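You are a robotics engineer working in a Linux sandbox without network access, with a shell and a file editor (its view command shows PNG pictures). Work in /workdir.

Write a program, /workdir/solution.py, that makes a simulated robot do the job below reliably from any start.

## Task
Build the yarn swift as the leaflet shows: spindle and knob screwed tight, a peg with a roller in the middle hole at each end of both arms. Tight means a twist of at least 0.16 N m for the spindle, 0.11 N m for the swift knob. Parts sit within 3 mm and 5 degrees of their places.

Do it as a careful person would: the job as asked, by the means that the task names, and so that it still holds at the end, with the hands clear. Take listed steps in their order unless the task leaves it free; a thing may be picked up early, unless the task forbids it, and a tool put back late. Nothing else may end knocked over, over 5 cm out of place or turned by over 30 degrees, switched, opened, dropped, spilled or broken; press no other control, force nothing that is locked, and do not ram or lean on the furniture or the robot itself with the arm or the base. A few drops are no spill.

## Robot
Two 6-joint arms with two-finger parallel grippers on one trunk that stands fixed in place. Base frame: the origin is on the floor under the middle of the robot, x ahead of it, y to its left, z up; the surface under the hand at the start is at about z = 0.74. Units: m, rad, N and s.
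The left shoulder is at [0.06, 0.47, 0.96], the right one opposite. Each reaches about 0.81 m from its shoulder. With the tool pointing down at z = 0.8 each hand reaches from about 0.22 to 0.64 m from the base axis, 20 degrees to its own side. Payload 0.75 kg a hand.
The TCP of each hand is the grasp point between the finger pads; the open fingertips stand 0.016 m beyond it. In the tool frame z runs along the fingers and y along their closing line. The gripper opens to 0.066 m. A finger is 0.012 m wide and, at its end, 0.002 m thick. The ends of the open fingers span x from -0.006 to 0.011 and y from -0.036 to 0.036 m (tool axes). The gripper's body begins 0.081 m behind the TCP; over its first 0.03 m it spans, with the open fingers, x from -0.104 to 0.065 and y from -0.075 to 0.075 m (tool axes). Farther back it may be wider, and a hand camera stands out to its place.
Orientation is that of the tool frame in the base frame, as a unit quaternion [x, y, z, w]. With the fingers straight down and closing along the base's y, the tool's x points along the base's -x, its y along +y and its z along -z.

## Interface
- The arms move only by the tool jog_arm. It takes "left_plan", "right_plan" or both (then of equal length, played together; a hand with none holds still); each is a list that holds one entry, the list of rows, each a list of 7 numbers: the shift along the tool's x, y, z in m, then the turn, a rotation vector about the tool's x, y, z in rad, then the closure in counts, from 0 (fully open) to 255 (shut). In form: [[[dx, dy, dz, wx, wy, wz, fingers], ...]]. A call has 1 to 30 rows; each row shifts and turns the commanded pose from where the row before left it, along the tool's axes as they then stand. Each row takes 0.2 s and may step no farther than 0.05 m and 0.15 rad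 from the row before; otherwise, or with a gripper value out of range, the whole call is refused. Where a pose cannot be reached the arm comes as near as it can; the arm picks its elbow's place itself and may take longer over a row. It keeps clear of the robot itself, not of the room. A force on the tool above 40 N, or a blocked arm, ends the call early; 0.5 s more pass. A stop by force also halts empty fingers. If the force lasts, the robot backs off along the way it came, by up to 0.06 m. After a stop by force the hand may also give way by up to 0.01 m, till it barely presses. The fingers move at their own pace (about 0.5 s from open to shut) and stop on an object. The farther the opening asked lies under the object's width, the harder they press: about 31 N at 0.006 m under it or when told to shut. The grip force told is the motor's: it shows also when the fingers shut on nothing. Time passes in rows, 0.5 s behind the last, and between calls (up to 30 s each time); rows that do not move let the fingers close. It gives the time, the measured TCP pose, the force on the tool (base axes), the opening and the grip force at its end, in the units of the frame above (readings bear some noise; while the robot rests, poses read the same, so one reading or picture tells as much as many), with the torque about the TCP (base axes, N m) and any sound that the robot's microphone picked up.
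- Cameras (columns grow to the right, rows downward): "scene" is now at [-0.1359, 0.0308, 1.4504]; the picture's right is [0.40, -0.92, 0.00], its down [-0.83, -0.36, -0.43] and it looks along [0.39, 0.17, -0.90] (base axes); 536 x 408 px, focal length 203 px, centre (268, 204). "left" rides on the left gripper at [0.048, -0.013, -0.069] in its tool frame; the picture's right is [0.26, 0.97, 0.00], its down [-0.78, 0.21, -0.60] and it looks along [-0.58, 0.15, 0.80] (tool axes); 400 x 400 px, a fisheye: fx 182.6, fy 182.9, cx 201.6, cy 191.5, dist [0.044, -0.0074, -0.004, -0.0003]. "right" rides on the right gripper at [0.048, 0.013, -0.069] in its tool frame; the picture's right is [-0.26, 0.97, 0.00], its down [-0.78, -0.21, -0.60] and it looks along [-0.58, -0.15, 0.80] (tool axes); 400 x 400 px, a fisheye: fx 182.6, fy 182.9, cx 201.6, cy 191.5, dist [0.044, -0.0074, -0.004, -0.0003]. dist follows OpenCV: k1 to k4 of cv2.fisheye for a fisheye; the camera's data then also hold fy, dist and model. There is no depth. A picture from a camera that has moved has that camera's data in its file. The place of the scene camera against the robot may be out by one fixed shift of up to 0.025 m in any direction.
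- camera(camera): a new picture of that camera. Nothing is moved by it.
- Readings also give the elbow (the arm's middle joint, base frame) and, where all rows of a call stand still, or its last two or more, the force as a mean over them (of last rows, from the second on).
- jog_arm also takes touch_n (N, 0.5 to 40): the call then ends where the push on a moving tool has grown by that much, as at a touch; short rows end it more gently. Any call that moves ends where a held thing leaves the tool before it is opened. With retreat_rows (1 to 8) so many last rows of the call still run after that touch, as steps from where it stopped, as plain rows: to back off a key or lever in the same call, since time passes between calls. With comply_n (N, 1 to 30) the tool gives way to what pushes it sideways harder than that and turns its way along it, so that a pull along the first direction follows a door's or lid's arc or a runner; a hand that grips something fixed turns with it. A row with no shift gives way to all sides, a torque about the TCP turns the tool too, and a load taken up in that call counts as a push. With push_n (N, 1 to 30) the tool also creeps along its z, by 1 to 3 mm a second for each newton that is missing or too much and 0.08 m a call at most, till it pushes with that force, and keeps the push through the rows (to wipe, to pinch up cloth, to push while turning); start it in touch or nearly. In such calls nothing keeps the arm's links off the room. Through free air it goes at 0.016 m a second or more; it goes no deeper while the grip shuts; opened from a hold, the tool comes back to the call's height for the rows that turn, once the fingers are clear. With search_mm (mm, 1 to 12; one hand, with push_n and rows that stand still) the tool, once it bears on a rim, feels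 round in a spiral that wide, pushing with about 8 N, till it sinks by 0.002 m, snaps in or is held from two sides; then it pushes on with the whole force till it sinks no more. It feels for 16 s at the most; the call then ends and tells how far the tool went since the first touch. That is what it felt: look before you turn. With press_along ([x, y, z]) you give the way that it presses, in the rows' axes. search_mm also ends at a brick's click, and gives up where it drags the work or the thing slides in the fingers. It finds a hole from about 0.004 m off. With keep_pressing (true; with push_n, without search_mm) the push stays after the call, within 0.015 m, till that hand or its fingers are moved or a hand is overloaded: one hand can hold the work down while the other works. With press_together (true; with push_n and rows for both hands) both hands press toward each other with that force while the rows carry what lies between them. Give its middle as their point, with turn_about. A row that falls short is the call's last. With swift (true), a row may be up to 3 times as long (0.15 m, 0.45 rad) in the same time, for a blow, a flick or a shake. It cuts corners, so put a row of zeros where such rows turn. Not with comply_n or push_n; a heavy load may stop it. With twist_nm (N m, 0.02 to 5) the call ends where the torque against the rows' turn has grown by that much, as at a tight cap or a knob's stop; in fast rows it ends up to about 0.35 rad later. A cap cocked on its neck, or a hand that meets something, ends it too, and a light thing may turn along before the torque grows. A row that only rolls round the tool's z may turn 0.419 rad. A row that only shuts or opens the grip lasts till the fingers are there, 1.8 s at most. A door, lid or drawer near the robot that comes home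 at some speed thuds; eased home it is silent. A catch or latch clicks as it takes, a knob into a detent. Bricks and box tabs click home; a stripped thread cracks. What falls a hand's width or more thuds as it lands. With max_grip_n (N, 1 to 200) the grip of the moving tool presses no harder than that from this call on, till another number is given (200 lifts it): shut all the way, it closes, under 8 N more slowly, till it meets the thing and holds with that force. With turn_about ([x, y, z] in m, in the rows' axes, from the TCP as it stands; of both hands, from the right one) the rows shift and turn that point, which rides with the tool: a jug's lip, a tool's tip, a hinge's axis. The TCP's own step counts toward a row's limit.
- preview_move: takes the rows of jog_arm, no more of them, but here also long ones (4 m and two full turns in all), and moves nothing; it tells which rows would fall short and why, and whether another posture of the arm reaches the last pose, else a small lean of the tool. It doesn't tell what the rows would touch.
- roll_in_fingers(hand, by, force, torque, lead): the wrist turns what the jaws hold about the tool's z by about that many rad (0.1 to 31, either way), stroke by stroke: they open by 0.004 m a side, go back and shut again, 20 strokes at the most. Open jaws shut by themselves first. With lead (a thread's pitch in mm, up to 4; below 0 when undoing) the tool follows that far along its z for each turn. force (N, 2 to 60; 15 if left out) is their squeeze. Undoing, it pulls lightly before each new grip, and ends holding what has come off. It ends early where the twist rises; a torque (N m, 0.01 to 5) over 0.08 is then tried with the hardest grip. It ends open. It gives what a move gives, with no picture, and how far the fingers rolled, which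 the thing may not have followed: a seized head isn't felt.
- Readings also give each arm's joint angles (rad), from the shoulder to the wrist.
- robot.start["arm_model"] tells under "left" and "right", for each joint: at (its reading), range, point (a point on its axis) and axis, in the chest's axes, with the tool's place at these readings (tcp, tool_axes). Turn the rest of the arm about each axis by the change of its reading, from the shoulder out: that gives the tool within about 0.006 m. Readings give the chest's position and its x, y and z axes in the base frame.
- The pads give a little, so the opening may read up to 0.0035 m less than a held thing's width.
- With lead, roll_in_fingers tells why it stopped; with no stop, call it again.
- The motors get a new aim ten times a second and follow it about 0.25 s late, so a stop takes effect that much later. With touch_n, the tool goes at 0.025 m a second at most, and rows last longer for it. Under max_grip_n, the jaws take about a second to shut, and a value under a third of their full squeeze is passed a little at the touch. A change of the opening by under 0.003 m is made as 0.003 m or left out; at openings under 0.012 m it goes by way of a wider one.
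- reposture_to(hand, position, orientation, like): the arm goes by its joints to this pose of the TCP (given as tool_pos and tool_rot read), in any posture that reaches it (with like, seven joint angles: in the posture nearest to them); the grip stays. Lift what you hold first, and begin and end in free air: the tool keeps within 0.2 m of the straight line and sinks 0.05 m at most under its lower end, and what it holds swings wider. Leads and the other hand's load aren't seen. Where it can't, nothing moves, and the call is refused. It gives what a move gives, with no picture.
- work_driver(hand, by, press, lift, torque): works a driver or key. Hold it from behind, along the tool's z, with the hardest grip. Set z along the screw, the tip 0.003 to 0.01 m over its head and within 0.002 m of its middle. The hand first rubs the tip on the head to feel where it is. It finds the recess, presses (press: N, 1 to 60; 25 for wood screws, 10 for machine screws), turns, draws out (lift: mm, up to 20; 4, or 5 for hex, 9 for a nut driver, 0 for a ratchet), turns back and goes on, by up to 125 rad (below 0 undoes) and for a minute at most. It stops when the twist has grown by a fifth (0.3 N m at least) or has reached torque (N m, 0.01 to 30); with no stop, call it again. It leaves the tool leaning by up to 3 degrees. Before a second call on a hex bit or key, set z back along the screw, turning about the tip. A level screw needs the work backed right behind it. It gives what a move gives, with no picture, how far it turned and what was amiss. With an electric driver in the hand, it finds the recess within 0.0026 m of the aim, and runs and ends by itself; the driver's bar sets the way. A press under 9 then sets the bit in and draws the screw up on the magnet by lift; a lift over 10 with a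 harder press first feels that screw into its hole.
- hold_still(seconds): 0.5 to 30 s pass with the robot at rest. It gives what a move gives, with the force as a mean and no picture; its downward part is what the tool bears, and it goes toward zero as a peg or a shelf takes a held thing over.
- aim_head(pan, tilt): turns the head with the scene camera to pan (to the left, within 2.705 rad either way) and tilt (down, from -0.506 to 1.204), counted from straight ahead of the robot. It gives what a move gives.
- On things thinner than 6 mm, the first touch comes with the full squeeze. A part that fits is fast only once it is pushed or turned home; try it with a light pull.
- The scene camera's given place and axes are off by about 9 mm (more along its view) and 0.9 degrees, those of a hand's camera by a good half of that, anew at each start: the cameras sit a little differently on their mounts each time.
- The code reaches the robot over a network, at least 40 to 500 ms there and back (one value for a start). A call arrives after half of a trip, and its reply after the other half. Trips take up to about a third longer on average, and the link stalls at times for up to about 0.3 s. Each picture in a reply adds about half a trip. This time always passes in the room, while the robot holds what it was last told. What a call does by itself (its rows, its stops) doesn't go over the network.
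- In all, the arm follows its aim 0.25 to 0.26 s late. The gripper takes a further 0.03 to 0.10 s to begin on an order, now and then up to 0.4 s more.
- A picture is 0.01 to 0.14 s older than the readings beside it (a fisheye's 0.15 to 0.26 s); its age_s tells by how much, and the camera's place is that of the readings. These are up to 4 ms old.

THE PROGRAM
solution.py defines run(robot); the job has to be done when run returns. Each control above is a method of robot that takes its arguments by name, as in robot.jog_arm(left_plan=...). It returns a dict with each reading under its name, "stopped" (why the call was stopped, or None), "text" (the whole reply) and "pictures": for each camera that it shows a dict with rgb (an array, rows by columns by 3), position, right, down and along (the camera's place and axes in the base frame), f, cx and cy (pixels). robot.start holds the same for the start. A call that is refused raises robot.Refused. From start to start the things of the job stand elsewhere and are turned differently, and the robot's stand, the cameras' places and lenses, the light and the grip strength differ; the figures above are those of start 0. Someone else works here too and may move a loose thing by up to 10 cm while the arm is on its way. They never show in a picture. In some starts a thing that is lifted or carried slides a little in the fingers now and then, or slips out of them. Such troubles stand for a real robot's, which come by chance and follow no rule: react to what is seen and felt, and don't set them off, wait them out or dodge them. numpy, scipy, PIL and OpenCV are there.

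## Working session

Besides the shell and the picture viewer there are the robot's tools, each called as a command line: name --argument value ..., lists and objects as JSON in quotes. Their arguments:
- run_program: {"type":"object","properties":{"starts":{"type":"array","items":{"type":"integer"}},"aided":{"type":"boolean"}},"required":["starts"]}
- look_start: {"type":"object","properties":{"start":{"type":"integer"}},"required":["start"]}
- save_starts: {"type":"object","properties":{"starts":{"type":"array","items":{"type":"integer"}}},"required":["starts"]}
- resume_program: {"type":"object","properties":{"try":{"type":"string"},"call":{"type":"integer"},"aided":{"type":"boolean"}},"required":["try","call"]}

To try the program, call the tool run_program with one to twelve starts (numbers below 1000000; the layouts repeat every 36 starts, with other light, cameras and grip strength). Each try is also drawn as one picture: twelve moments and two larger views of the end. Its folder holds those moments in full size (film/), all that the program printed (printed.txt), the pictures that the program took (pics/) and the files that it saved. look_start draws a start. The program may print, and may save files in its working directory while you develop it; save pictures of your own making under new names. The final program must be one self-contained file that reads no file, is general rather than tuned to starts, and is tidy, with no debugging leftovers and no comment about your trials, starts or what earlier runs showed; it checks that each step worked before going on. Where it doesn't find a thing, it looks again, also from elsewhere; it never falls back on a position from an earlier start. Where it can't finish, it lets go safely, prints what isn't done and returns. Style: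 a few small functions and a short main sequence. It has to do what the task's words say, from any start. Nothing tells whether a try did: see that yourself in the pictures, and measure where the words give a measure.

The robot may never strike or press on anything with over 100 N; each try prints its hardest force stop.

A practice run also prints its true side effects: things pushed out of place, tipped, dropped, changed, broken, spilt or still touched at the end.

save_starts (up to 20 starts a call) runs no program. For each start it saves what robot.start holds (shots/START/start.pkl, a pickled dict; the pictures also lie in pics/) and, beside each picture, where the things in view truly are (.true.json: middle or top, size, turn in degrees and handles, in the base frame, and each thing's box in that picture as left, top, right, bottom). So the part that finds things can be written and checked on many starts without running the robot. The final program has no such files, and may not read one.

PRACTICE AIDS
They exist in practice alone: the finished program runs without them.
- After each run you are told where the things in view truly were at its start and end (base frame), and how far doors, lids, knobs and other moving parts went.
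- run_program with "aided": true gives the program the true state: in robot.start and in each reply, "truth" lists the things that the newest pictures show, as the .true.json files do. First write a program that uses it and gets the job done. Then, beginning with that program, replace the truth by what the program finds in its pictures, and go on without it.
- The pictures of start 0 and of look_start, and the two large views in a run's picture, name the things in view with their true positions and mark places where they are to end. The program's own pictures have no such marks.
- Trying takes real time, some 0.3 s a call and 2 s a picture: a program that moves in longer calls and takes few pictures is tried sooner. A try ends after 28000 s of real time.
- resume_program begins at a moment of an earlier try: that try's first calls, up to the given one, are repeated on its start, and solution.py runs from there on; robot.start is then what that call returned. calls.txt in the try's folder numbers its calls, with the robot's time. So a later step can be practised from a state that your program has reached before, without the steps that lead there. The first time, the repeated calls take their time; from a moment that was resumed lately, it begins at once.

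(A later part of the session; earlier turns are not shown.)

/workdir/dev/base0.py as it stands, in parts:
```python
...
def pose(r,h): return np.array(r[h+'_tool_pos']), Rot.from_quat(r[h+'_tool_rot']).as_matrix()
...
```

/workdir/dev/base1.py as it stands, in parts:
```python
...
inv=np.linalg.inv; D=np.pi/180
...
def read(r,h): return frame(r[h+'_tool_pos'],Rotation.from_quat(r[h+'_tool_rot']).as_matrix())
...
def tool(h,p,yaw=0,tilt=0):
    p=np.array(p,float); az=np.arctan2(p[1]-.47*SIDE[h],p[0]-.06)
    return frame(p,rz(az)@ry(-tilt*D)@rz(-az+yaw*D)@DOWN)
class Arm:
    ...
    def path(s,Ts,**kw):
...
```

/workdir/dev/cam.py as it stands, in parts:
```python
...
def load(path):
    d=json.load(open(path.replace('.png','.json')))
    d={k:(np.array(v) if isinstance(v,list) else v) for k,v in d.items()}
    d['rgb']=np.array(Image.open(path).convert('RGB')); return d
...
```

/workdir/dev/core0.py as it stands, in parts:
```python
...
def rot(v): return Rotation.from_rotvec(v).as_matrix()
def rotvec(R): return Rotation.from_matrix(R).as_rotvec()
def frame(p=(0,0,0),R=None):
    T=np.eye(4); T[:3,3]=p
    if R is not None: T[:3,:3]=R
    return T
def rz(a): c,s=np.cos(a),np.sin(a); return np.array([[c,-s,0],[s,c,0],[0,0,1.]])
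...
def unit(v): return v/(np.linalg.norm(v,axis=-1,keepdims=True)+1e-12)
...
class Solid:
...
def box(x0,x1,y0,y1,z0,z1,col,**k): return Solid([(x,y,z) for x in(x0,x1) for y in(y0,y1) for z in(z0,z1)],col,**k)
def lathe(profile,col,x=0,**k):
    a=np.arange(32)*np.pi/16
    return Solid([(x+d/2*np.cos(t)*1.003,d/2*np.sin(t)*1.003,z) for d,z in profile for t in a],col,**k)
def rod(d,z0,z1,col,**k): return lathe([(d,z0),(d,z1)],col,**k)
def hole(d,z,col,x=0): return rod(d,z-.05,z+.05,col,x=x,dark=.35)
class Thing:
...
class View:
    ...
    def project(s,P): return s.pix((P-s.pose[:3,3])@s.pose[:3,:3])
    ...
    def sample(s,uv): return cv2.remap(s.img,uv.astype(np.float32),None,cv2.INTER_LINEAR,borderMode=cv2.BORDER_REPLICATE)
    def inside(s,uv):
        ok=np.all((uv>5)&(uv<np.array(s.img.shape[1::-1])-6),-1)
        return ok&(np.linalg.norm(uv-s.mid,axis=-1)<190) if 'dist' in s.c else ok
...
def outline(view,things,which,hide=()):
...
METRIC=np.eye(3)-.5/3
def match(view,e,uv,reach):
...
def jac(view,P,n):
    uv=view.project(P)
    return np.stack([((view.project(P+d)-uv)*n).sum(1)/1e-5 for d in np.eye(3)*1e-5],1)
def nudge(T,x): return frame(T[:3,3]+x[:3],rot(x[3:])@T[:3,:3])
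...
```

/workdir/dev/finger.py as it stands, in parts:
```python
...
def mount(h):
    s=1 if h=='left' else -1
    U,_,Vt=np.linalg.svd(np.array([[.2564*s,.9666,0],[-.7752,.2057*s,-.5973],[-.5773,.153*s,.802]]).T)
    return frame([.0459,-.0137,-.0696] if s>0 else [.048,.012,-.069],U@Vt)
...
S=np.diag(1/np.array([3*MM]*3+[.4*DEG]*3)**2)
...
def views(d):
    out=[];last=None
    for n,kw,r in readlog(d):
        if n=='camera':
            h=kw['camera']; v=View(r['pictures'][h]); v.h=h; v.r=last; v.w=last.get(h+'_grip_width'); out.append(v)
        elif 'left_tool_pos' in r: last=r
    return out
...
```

View /workdir/view/a.png

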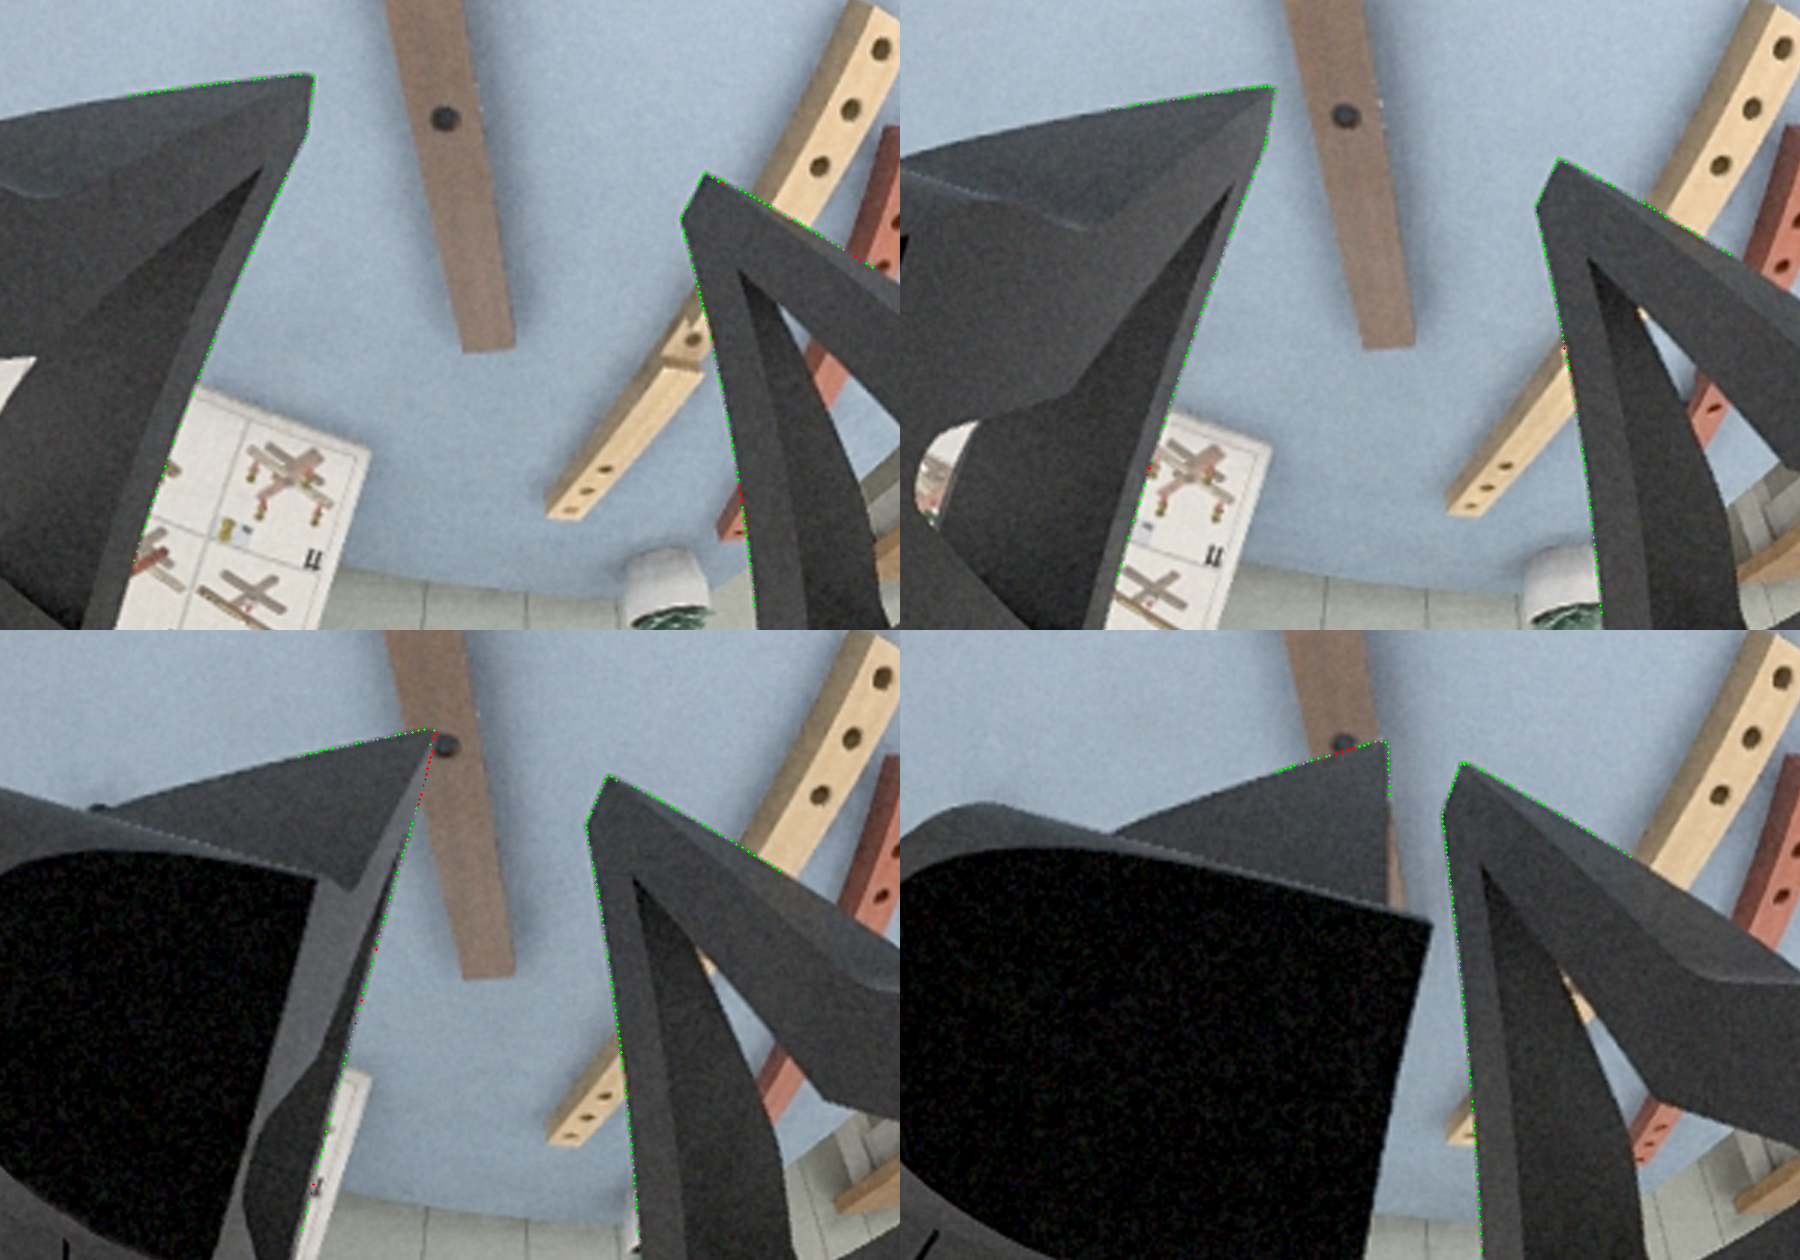

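```bash
cd /workdir; cat > dev/parts0.py <<'E'
import sys; sys.path.insert(0,'dev')
from core0 import *
from finger import views,mount
import pickle
from PIL import Image
DIM=dict(notch=29.,bore=10.6,p1=130.,p2=155.,p3=180.,pbore=10.6,sbore=11.,tbore=11.,gbore=11.,rbore=11.5,waist=22.,flange=4.,t0=8.,c0=18.,c1=32.,shaft=10.,s1=90.,t1=7.,rackl=230.,rackw=45.,rackh=22.,r0=-90.,kch=3.,peg=10.,W=28.,basebore=10.)
def bar(L,col,up,d,bore):
    h=L/2;n=d['notch']/2;w=d['W']/2
    if up: S=[box(-h,h,-w,w,0,10,col),box(-h,-n,-w,w,10,20,col),box(n,h,-w,w,10,20,col),hole(bore,10,col)]
    else: S=[box(-h,h,-w,w,10,20,col),box(-h,-n,-w,w,0,10,col),box(n,h,-w,w,0,10,col),hole(bore,20,col)]
    if L>300: S+=[hole(d['pbore'],20,col,x=s*d[k]) for s in(-1,1) for k in('p1','p2','p3')]
    return S
def models(d):
    f=d['flange']
    return {'swift base':bar(260,'walnut',1,d,d['basebore']),'cross foot':bar(260,'walnut',0,d,d['bore']),'pale arm':bar(390,'pale',1,d,d['bore']),'red arm':bar(390,'red',0,d,d['bore']),
    'riser sleeve':[rod(26,0,20,'black'),hole(d['sbore'],20,'black')],'thrust washer':[rod(44,0,8,'white'),hole(d['tbore'],8,'white')],'top washer':[rod(26,0,8,'green'),hole(d['gbore'],8,'green')],
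    'yarn roller':[rod(32,0,f,'yellow'),rod(d['waist'],f,50-f,'yellow'),rod(32,50-f,50,'yellow'),hole(d['rbore'],50,'yellow')],
    'wooden peg':[rod(d['peg'],0,85,'peg')],'swift knob':[lathe([(34,0),(34,20-d['kch']),(34-2*d['kch'],20)],'knob')],
    'spindle':[rod(d['t0'],0,d['c0'],'thread'),rod(28,d['c0'],d['c1'],'brass'),rod(d['shaft'],d['c1'],d['s1'],'steel'),rod(d['t1'],d['s1'],102,'thread')],
    'peg block':[box(-d['rackl']/2,d['rackl']/2,-d['rackw']/2,d['rackw']/2,0,d['rackh'],'rack'),hole(9,d['rackh'],'rack',x=d['r0'])]}
def fingers(w):
    y=w*500; S=[]
    for s in(-1,1):
        S.append(Solid([(x,s*(y+t),z) for x,t,z in [(-1.4,0,16.9),(8.6,0,16.9),(-1.4,1.5,16.9),(8.6,1.5,16.9),(-29,7.7,-60),(23.4,7.7,-60),(-29,20,-60),(23.4,36,-60)]],'finger',step=1))
        S.append(Solid([(x,s*(y+t),z) for x,z in [(15,-30),(33,-50),(33,-75),(0,-75)] for t in(5,45)],'finger',step=50))
    return S
allt=pickle.load(open('dev/allt.pkl','rb'))
def world(s,M):
    out=[]; pegs=[t for t in allt[s] if t['name']=='wooden peg']
    for t in allt[s]:
        if t['name']=='spindle':
            R=rz(t['yaw']*DEG)@np.array([[1,0,0],[0,np.cos(t['tilt']*DEG),-np.sin(t['tilt']*DEG)],[0,np.sin(t['tilt']*DEG),np.cos(t['tilt']*DEG)]])
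            T=frame(t['centre']-R[:,2]*.051,R)
        else: T=frame([*t['centre'][:2],t['foot_top_z'][0]],rz(t['yaw']*DEG))
        out.append(Thing(t['name'],M[t['name']],T))
    pegs.sort(key=lambda t:-t['centre'][1]); out.append(Thing('peg block',M['peg block'],frame([*pegs[1]['centre'][:2],.74],rz(pegs[1]['yaw']*DEG))))
    K={0:(.2,-.085),2:(.238,-.257),3:(.26,-.06),6:(.251,-.217)}
    if s in K: out.append(Thing('swift knob',M['swift knob'],frame([*K[s],.74])))
    return out
PLATE=Thing('plate',[box(-240,180,-600,600,780,830,'plate',step=500)])
def score(v,e,uv,h=1.5):
    g=(v.sample(uv+h*e['n'])-v.sample(uv-h*e['n']))/v.gain/e['mean']@METRIC; c=e['con']@METRIC
    size=np.linalg.norm(c,axis=1); resp=(g*unit(c)).sum(-1)
    return (np.clip(resp/(.6*size),0,1)*(resp/(np.linalg.norm(g,axis=-1)+1e-6))**2)@np.minimum(size,1)/np.minimum(size,1).sum()
def fitcam(v,things,which,M,coarse=True):
    def allthings(): return things+[PLATE,Thing('hand',fingers(v.w),v.pose@inv(M))]
    hide=[len(things),len(things)+1]
    if coarse:
      for span,step in((7,.7),(1.2,.3)):
        e=outline(v,allthings(),which,hide); k=max(1,len(e['P'])//200); e={a:b[::k] for a,b in e.items()}
        g=np.arange(-span,span+.01,step)*DEG; G=np.stack(np.meshgrid(g,g,g),-1).reshape(-1,3)
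        tcp=(v.pose@inv(M))[:3,3]; Rs=rot(G)
        P=np.einsum('nk,gkj->gnj',e['P']-tcp,Rs)+tcp
        sc=score(v,e,v.project(P),3 if span>3 else 1.5); i=sc.argmax(); v.pose=frame(tcp)@frame(R=Rs[i])@frame(-tcp)@v.pose
    for reach in((7,6,5,4,3,2,2) if coarse else (3,2)):
        e=outline(v,allthings(),which,hide); hit,w,c=match(v,e,e['uv'],reach)
        for it in range(3):
            r=((hit-v.project(e['P']))*e['n']).sum(1); J=jac(v,e['P'],e['n']); J=-np.c_[J,np.cross(e['P']-v.pose[:3,3],J)]
            W=w*c/(1+(r/(.25*reach))**2)/.5**2
            v.pose=nudge(v.pose,np.linalg.solve(J.T*W@J+np.eye(6)*1e4,J.T*W@r))
    r=((hit-v.project(e['P']))*e['n']).sum(1); e.update(hit=hit,w=w,W=W,r=r,J=J); v.e=e
    return np.mean((w>0)&(abs(r)<1))
if __name__=='__main__':
    mounts=pickle.load(open('dev/mounts.pkl','rb')); M=models(DIM); out={}
    for s in(0,2,3,6):
        th=world(s,M); vs=views(f'runs/007_start{s}')+(views('runs/006_start0') if s==0 else [])
        which=[i for i,t in enumerate(th) if t.name not in('spindle','peg block')]
        for i,v in enumerate(vs):
            Mt=mounts[s,v.h]; tool=v.read@inv(mount(v.h)); v.pose=tool@Mt
            v.gain=np.median(v.sample(v.project(np.stack(np.meshgrid(np.arange(.25,.6,.02),np.arange(-.3,.8,.02),[.74]),-1).reshape(1,-1,3)))[0][(lambda u:v.inside(u)&(u[:,1]<150))(v.project(np.stack(np.meshgrid(np.arange(.25,.6,.02),np.arange(-.3,.8,.02),[.74]),-1).reshape(-1,3)))],0)
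            q=fitcam(v,th,which,Mt); T=v.pose@inv(Mt)
            print(s,i,v.h,np.round(np.delete(v.r[v.h+'_joint angles'],2),2),round(q,2),len(v.e['r']),np.round((T[:3,3]-tool[:3,3])*1000,1),np.round(rotvec(T[:3,:3]@tool[:3,:3].T)/DEG,1))
            v.q=q
        out[s]=vs
    pickle.dump(out,open('dev/fitted.pkl','wb'))
E
time python3 dev/parts0.py > /tmp/o.txt; grep -E "^(0|2) " /tmp/o.txt
```

```text
0 0 left [ 0.17 -0.02  2.16  0.    1.    0.16] 0.89 1115 [ 0.1 -1.5  0.7] [ 0.4 -2.9  1.9]
0 1 left [ 0.16 -0.02  2.16  0.01  1.    0.16] 0.9 933 [-0.1 -1.7  0.8] [ 0.4 -2.9  1.9]
0 2 left [ 0.16 -0.02  2.16  0.01  1.    0.16] 0.93 855 [-0.1 -1.7  0.9] [ 0.4 -2.9  1.8]
0 3 left [ 0.16 -0.02  2.16  0.    1.    0.16] 0.9 893 [-0.  -1.8  0.8] [ 0.4 -2.9  1.8]
0 4 left [ 0.16 -0.02  2.16  0.    1.    1.21] 0.93 1168 [ 0.5 -1.2  0.7] [ 0.7 -2.8  1. ]
0 5 left [ 0.16 -0.02  2.16  0.    1.    2.24] 0.88 1021 [0.6 0.5 1.1] [ 0.9 -2.4  1.2]
0 6 left [ 0.16 -0.02  2.16  0.    1.    2.78] 0.93 755 [ 0.2 -0.7  1.1] [ 0.7 -2.2  0.9]
0 7 left [ 0.17 -0.02  2.16  0.    1.    1.22] 0.93 1174 [ 0.5 -1.2  0.7] [ 0.7 -2.8  2.6]
0 8 left [ 0.17 -0.02  2.16  0.    1.    0.18] 0.89 1114 [-0.1 -1.6  0.6] [ 0.4 -2.9  2.7]
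0 9 left [ 0.17 -0.02  2.16  0.    1.   -0.87] 0.92 935 [-0.7 -1.4  0.6] [ 0.1 -2.8  2.6]
0 10 left [ 0.17 -0.02  2.16  0.    1.   -1.92] 0.83 1069 [-0.6 -0.8  1.2] [ 0.4 -2.2  2.8]
0 11 left [ 0.17 -0.02  2.16 -0.    1.   -2.62] 0.79 832 [-0.3 -0.5  0.9] [ 0.3 -2.1  2.5]
0 12 left [ 0.17 -0.02  2.16  0.    1.   -0.89] 0.92 885 [-0.9 -1.9  0.4] [ 0.  -2.7  1. ]
0 13 left [ 0.74  0.09  2.14 -0.01  0.91  1.08] 0.94 731 [ 0.2 -5.8  2.1] [-1.2 -2.6  1.4]
0 14 left [ 0.61  0.52  1.47 -0.01  1.16  1.47] 0.94 693 [-2.7 -5.3  1.9] [-0.5 -2.9  1.6]
0 15 left [ 0.67  0.84  0.85 -0.01  1.45  1.71] 0.92 716 [-1.3 -4.9  1.6] [-0.5 -2.7  2.1]
0 16 left [ 0.67  0.56  1.44 -0.01  0.72  1.72] 0.86 676 [-2.  -6.7  5.5] [-1.4 -1.7  1.8]
0 17 left [ 0.67  0.5   1.62 -0.02  0.43  0.16] 0.62 185 [-4.6 -7.1  7.2] [-2.3 -1.1  1.6]
0 18 left [0.05 0.49 1.68 0.   0.96 0.05] 0.68 971 [ 2.  -4.2  1.3] [ 0.6 -3.3  1.5]
0 19 left [-0.38  0.58  1.52  0.01  1.06 -0.91] 0.85 842 [-0.5 -0.5  1.4] [ 1.3 -2.   2.3]
0 20 left [-0.65  0.22  2.09  0.02  0.83 -0.67] 0.85 1072 [-1.   4.6  1.3] [ 1.7 -1.7  1.5]
0 21 left [-0.66 -0.02  1.83  0.01  1.36 -0.66] 0.89 996 [-3.7  4.4 -2.1] [ 2.4 -1.9  2.3]
0 22 left [0.05 0.28 1.63 0.   1.67 0.05] 0.92 964 [-0.4  2.4 -1.6] [ 1.6 -3.1  1.6]
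0 23 left [ 0.06 -0.1   2.45  0.01  0.28  0.05] 0.96 889 [-1.5 -2.7  4.1] [-0.8 -2.6  1.1]
0 24 left [ 0.06 -0.1   2.45  0.    0.26  1.62] 0.94 1444 [-1.4 -2.1  4.9] [-0.2 -2.4  0.8]
0 25 right [0.84 0.31 1.69 0.01 1.13 0.32] 0.84 540 [-0.9  6.2  1.9] [-0.2 -2.4  3.5]
0 26 right [0.84 0.31 1.69 0.01 1.14 0.32] 0.85 545 [-1.6  6.4  2.1] [-0.3 -2.7  3.5]
0 27 right [0.84 0.31 1.69 0.   1.14 0.32] 0.85 520 [-1.5  6.3  2. ] [-0.3 -2.7  3.6]
0 28 right [0.84 0.31 1.69 0.   1.14 0.32] 0.92 395 [-1.4  6.2  2.5] [-0.2 -2.6  3.6]
0 29 right [ 0.85  0.31  1.69  0.    1.14 -1.24] 0.77 826 [-1.   4.1  2.4] [ 0.2 -1.9  2.9]
0 30 right [0.85 0.32 1.68 0.   1.14 1.89] 0.8 366 [0.3 4.1 1.9] [-0.1 -2.1  4.2]
0 31 right [ 0.62 -0.01  2.23  0.01  0.92 -0.43] 0.71 437 [0.1 5.4 1.4] [-0.4 -2.2  3. ]
0 32 right [ 1.09  0.67  1.15 -0.    1.31  1.1 ] 0.85 791 [-1.4  6.2  0.9] [ 0.3 -2.5  3.3]
0 33 right [0.75 0.71 1.08 0.01 1.35 0.76] 0.63 183 [-3.5  8.5  1.8] [-0.7 -3.   3.1]
0 34 right [0.75 0.45 1.57 0.   0.7  0.24] 0.7 253 [-3.3  7.7  7.1] [-1.1 -2.3  2.5]
0 35 right [ 1.03  0.87  0.88 -0.01  0.87  0.18] 0.87 279 [-5.1  4.1  2.8] [-0.1 -3.5  2.6]
0 36 right [ 1.03  0.88  0.86 -0.01  0.88 -1.39] 0.85 655 [-6.1  4.5  2.8] [-0.  -2.9  2.6]
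0 37 left [ 0.19  0.53  1.7  -0.    0.9  -0.14] 0.8 954 [-0.8 -2.4  4. ] [ 0.1 -2.9  1.6]
0 38 left [0.19 0.52 1.71 0.   0.9  1.23] 0.91 1103 [ 1.2 -2.4  4.6] [ 0.5 -2.5  1.7]
0 39 left [-0.42  0.52  1.71  0.02  0.9   0.62] 0.8 1058 [-0.5  2.8  4.8] [ 1.6 -1.9  1.9]
0 40 left [-0.66  0.22  2.26  0.02  0.65 -0.69] 0.79 1313 [-2.3  4.1  4.1] [ 1.5 -1.6  1.7]
0 41 left [-0.69  0.63  1.53  0.02  0.98  0.5 ] 0.77 681 [7.7 2.4 5.7] [ 3.1 -1.5  1.9]
0 42 left [ 0.44  0.14  2.46 -0.    0.53  0.44] 0.84 589 [-0.5 -4.6  4.5] [-0.9 -2.5  1.5]
0 43 left [ 0.88  0.24  2.29 -0.02  0.6   0.89] 0.83 717 [-2.6 -8.3  3.4] [-1.6 -2.   1.5]
0 44 left [ 0.98  0.32  1.95 -0.02  0.86  0.99] 0.92 702 [-2.8 -8.5  4. ] [-1.8 -2.   1.6]
0 45 left [ 0.82  1.04  0.74 -0.02  1.35  0.13] 0.81 221 [-2.  -8.6  2.8] [-1.4 -2.8  2.4]
0 46 left [ 0.82  1.03  0.76 -0.01  1.34 -0.75] 0.7 174 [-9.9 -4.4  3.7] [-2.  -2.7  3.7]
0 47 left [ 0.51  0.76  1.31 -0.01  1.07  0.5 ] 0.93 297 [-1.  -5.6  4.7] [-0.7 -2.5  1.7]
0 48 right [ 1.11  0.35  1.7  -0.    1.09  0.07] 0.8 917 [-2.2  5.3  1.1] [ 0.6 -2.1  3.3]
0 49 right [ 1.19  0.46  1.82 -0.01  0.84  1.19] 0.75 514 [-4.   6.6  2.7] [ 0.9 -2.1  4.4]
0 50 right [0.68 0.68 1.22 0.01 0.9  0.67] 0.52 210 [-3.6  8.   4.6] [-2.  -1.6  2.2]
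0 51 right [0.75 0.85 0.95 0.01 0.83 0.4 ] 0.73 392 [-3.8  4.6  3.5] [-1.2 -3.1  2.5]
0 52 right [0.75 0.86 0.95 0.01 0.83 0.4 ] 0.74 399 [-3.4  5.6  3.9] [-1.1 -3.4  2.8]
0 53 right [0.75 0.86 0.95 0.01 0.82 0.4 ] 0.74 401 [-3.4  5.6  4. ] [-1.1 -3.4  2.8]
0 54 right [0.75 0.86 0.95 0.01 0.82 0.4 ] 0.75 405 [-3.5  5.5  3.9] [-1.  -3.3  2.8]
0 55 right [0.75 0.86 0.95 0.01 0.82 0.4 ] 0.75 428 [-3.5  5.7  3.8] [-1.1 -3.4  2.7]
2 0 left [ 0.17 -0.02  2.16  0.02  1.    0.16] 0.86 1052 [-0.3 -1.8  0.6] [-2.3 -0.5  1.6]
2 1 left [ 0.17 -0.02  2.17  0.02  1.    0.16] 0.82 978 [-1.  -1.9  0.4] [-2.3 -0.6  1.6]
2 2 left [ 0.17 -0.02  2.17  0.02  1.    0.16] 0.82 938 [-1.1 -2.2  0.4] [-2.2 -0.6  1.6]
2 3 left [ 0.17 -0.02  2.17  0.02  1.    0.16] 0.82 692 [-2.  -1.5  0.5] [-2.4 -1.   1.7]
2 4 left [ 0.17 -0.02  2.17  0.02  1.    1.19] 0.91 817 [ 0.1 -1.4 -0.5] [-1.9 -0.2  1.4]
2 5 left [ 0.16 -0.02  2.17  0.02  1.    2.24] 0.88 503 [-1.8 -0.6  0.2] [-2.  -0.5  0.8]
2 6 left [ 0.16 -0.02  2.17  0.02  1.    2.76] 0.86 469 [-1.  -0.6  0.4] [-2.1  0.   1.2]
2 7 left [ 0.16 -0.02  2.17  0.02  1.    1.2 ] 0.91 809 [-0.  -1.5 -0.3] [-1.8 -0.2  2.1]
2 8 left [ 0.16 -0.02  2.17  0.02  1.    0.17] 0.82 1052 [-0.8 -1.5  0.5] [-2.4 -0.5  2. ]
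2 9 left [ 0.16 -0.02  2.17  0.02  1.   -0.89] 0.88 801 [-1.  -1.5 -0.5] [-2.5 -0.4  2.1]
2 10 left [ 0.16 -0.02  2.17  0.02  1.   -1.93] 0.92 763 [-2.  -0.3  2.2] [-2.4 -0.5  2.1]
2 11 left [ 0.16 -0.02  2.17  0.01  1.   -2.62] 0.9 539 [-2.3 -1.3 -0.1] [-2.2 -0.1  2.2]
2 12 left [ 0.16 -0.02  2.17  0.02  1.   -0.9 ] 0.86 815 [-0.  -1.7 -0. ] [-2.6 -0.7  1. ]
2 13 left [0.74 0.08 2.14 0.01 0.91 1.08] 0.95 748 [-0.3 -0.1  3.4] [-2.3  0.9  1.4]
2 14 left [0.61 0.51 1.48 0.01 1.16 1.46] 0.95 766 [-0.8  0.5  2.4] [-2.3  0.9  1.3]
2 15 left [0.67 0.84 0.84 0.01 1.46 1.71] 0.94 741 [-0.5  1.   2.8] [-2.5  1.1  0.7]
2 16 left [0.67 0.56 1.45 0.01 0.72 1.71] 0.94 610 [1.3 3.  3. ] [-2.1  1.   1.5]
2 17 left [0.67 0.5  1.63 0.   0.43 0.15] 0.65 204 [0.4 3.7 8.4] [-1.7  0.4  2.3]
2 18 left [0.05 0.5  1.69 0.02 0.95 0.04] 0.89 522 [ 2.7 -3.   1.7] [-2.1 -1.   1.6]
2 19 left [-0.38  0.58  1.52  0.02  1.05 -0.91] 0.72 921 [ 1.6 -1.   1. ] [-1.7 -0.8  1.8]
2 20 left [-0.66  0.23  2.1   0.03  0.83 -0.69] 0.67 815 [2.2 2.3 3. ] [-1.3 -1.3  2.1]
2 21 left [-0.67 -0.01  1.84  0.02  1.35 -0.68] 0.85 1038 [ 4.6 -2.1  1.2] [-1.  -1.5  1.1]
2 22 left [0.05 0.28 1.64 0.01 1.66 0.04] 0.94 1059 [-0.2 -1.7  0.8] [-2.6 -0.7  1.3]
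2 23 left [ 0.06 -0.1   2.45  0.06  0.27  0.  ] 0.9 778 [-0.1  2.9  0.5] [-1.6 -0.8  2.2]
2 24 left [ 0.06 -0.1   2.46  0.08  0.27  1.54] 0.82 1164 [0.7 4.1 0.7] [-1.  -0.5  2.1]
2 25 right [ 0.85  0.32  1.69 -0.    1.14  0.34] 0.82 851 [-1.2 -0.4  2.1] [ 1.1  1.4 -2.7]
2 26 right [ 0.85  0.32  1.68 -0.    1.14  0.34] 0.84 849 [-0.7 -0.1  2.3] [ 1.1  1.4 -2.7]
2 27 right [ 0.85  0.32  1.68 -0.    1.14  0.33] 0.82 824 [-1.  -0.1  2.2] [ 1.   1.4 -2.7]
2 28 right [ 0.85  0.32  1.68 -0.    1.14  0.33] 0.85 622 [-1.1  0.2  2.3] [ 1.   1.4 -2.7]
2 29 right [ 0.85  0.33  1.68 -0.01  1.14 -1.23] 0.87 1201 [-1.8 -1.5  2.8] [ 1.3  1.7 -4.1]
2 30 right [0.85 0.33 1.68 0.   1.14 1.89] 0.85 621 [ 0.7 -2.   2.8] [ 0.9  1.5 -1.2]
2 31 right [ 0.62 -0.01  2.23  0.    0.92 -0.43] 0.83 837 [-1.5  1.9  2.3] [ 1.3  1.  -4. ]
2 32 right [ 1.09  0.7   1.12 -0.    1.33  1.09] 0.9 1190 [ 3.  -4.6  3.5] [ 0.8  1.7 -2.3]
2 33 right [ 0.76  0.74  1.04 -0.    1.37  0.76] 0.85 814 [-5.2  3.8  2.9] [ 1.4  1.6 -2.1]
2 34 right [ 0.76  0.46  1.55 -0.01  0.72  0.25] 0.81 616 [ 1.1 -2.7  2. ] [ 1.6  1.8 -2.9]
2 35 right [ 1.03  0.88  0.87 -0.01  0.88  0.17] 0.91 403 [ 6.  -8.   3.7] [ 1.6  2.4 -2.7]
2 36 right [ 1.03  0.89  0.85 -0.02  0.89 -1.4 ] 0.9 583 [ 2.2 -4.6  2.4] [ 1.8  3.2 -2.9]
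real	2m6.341s
user	2m9.938s
sys	0m14.032s
```

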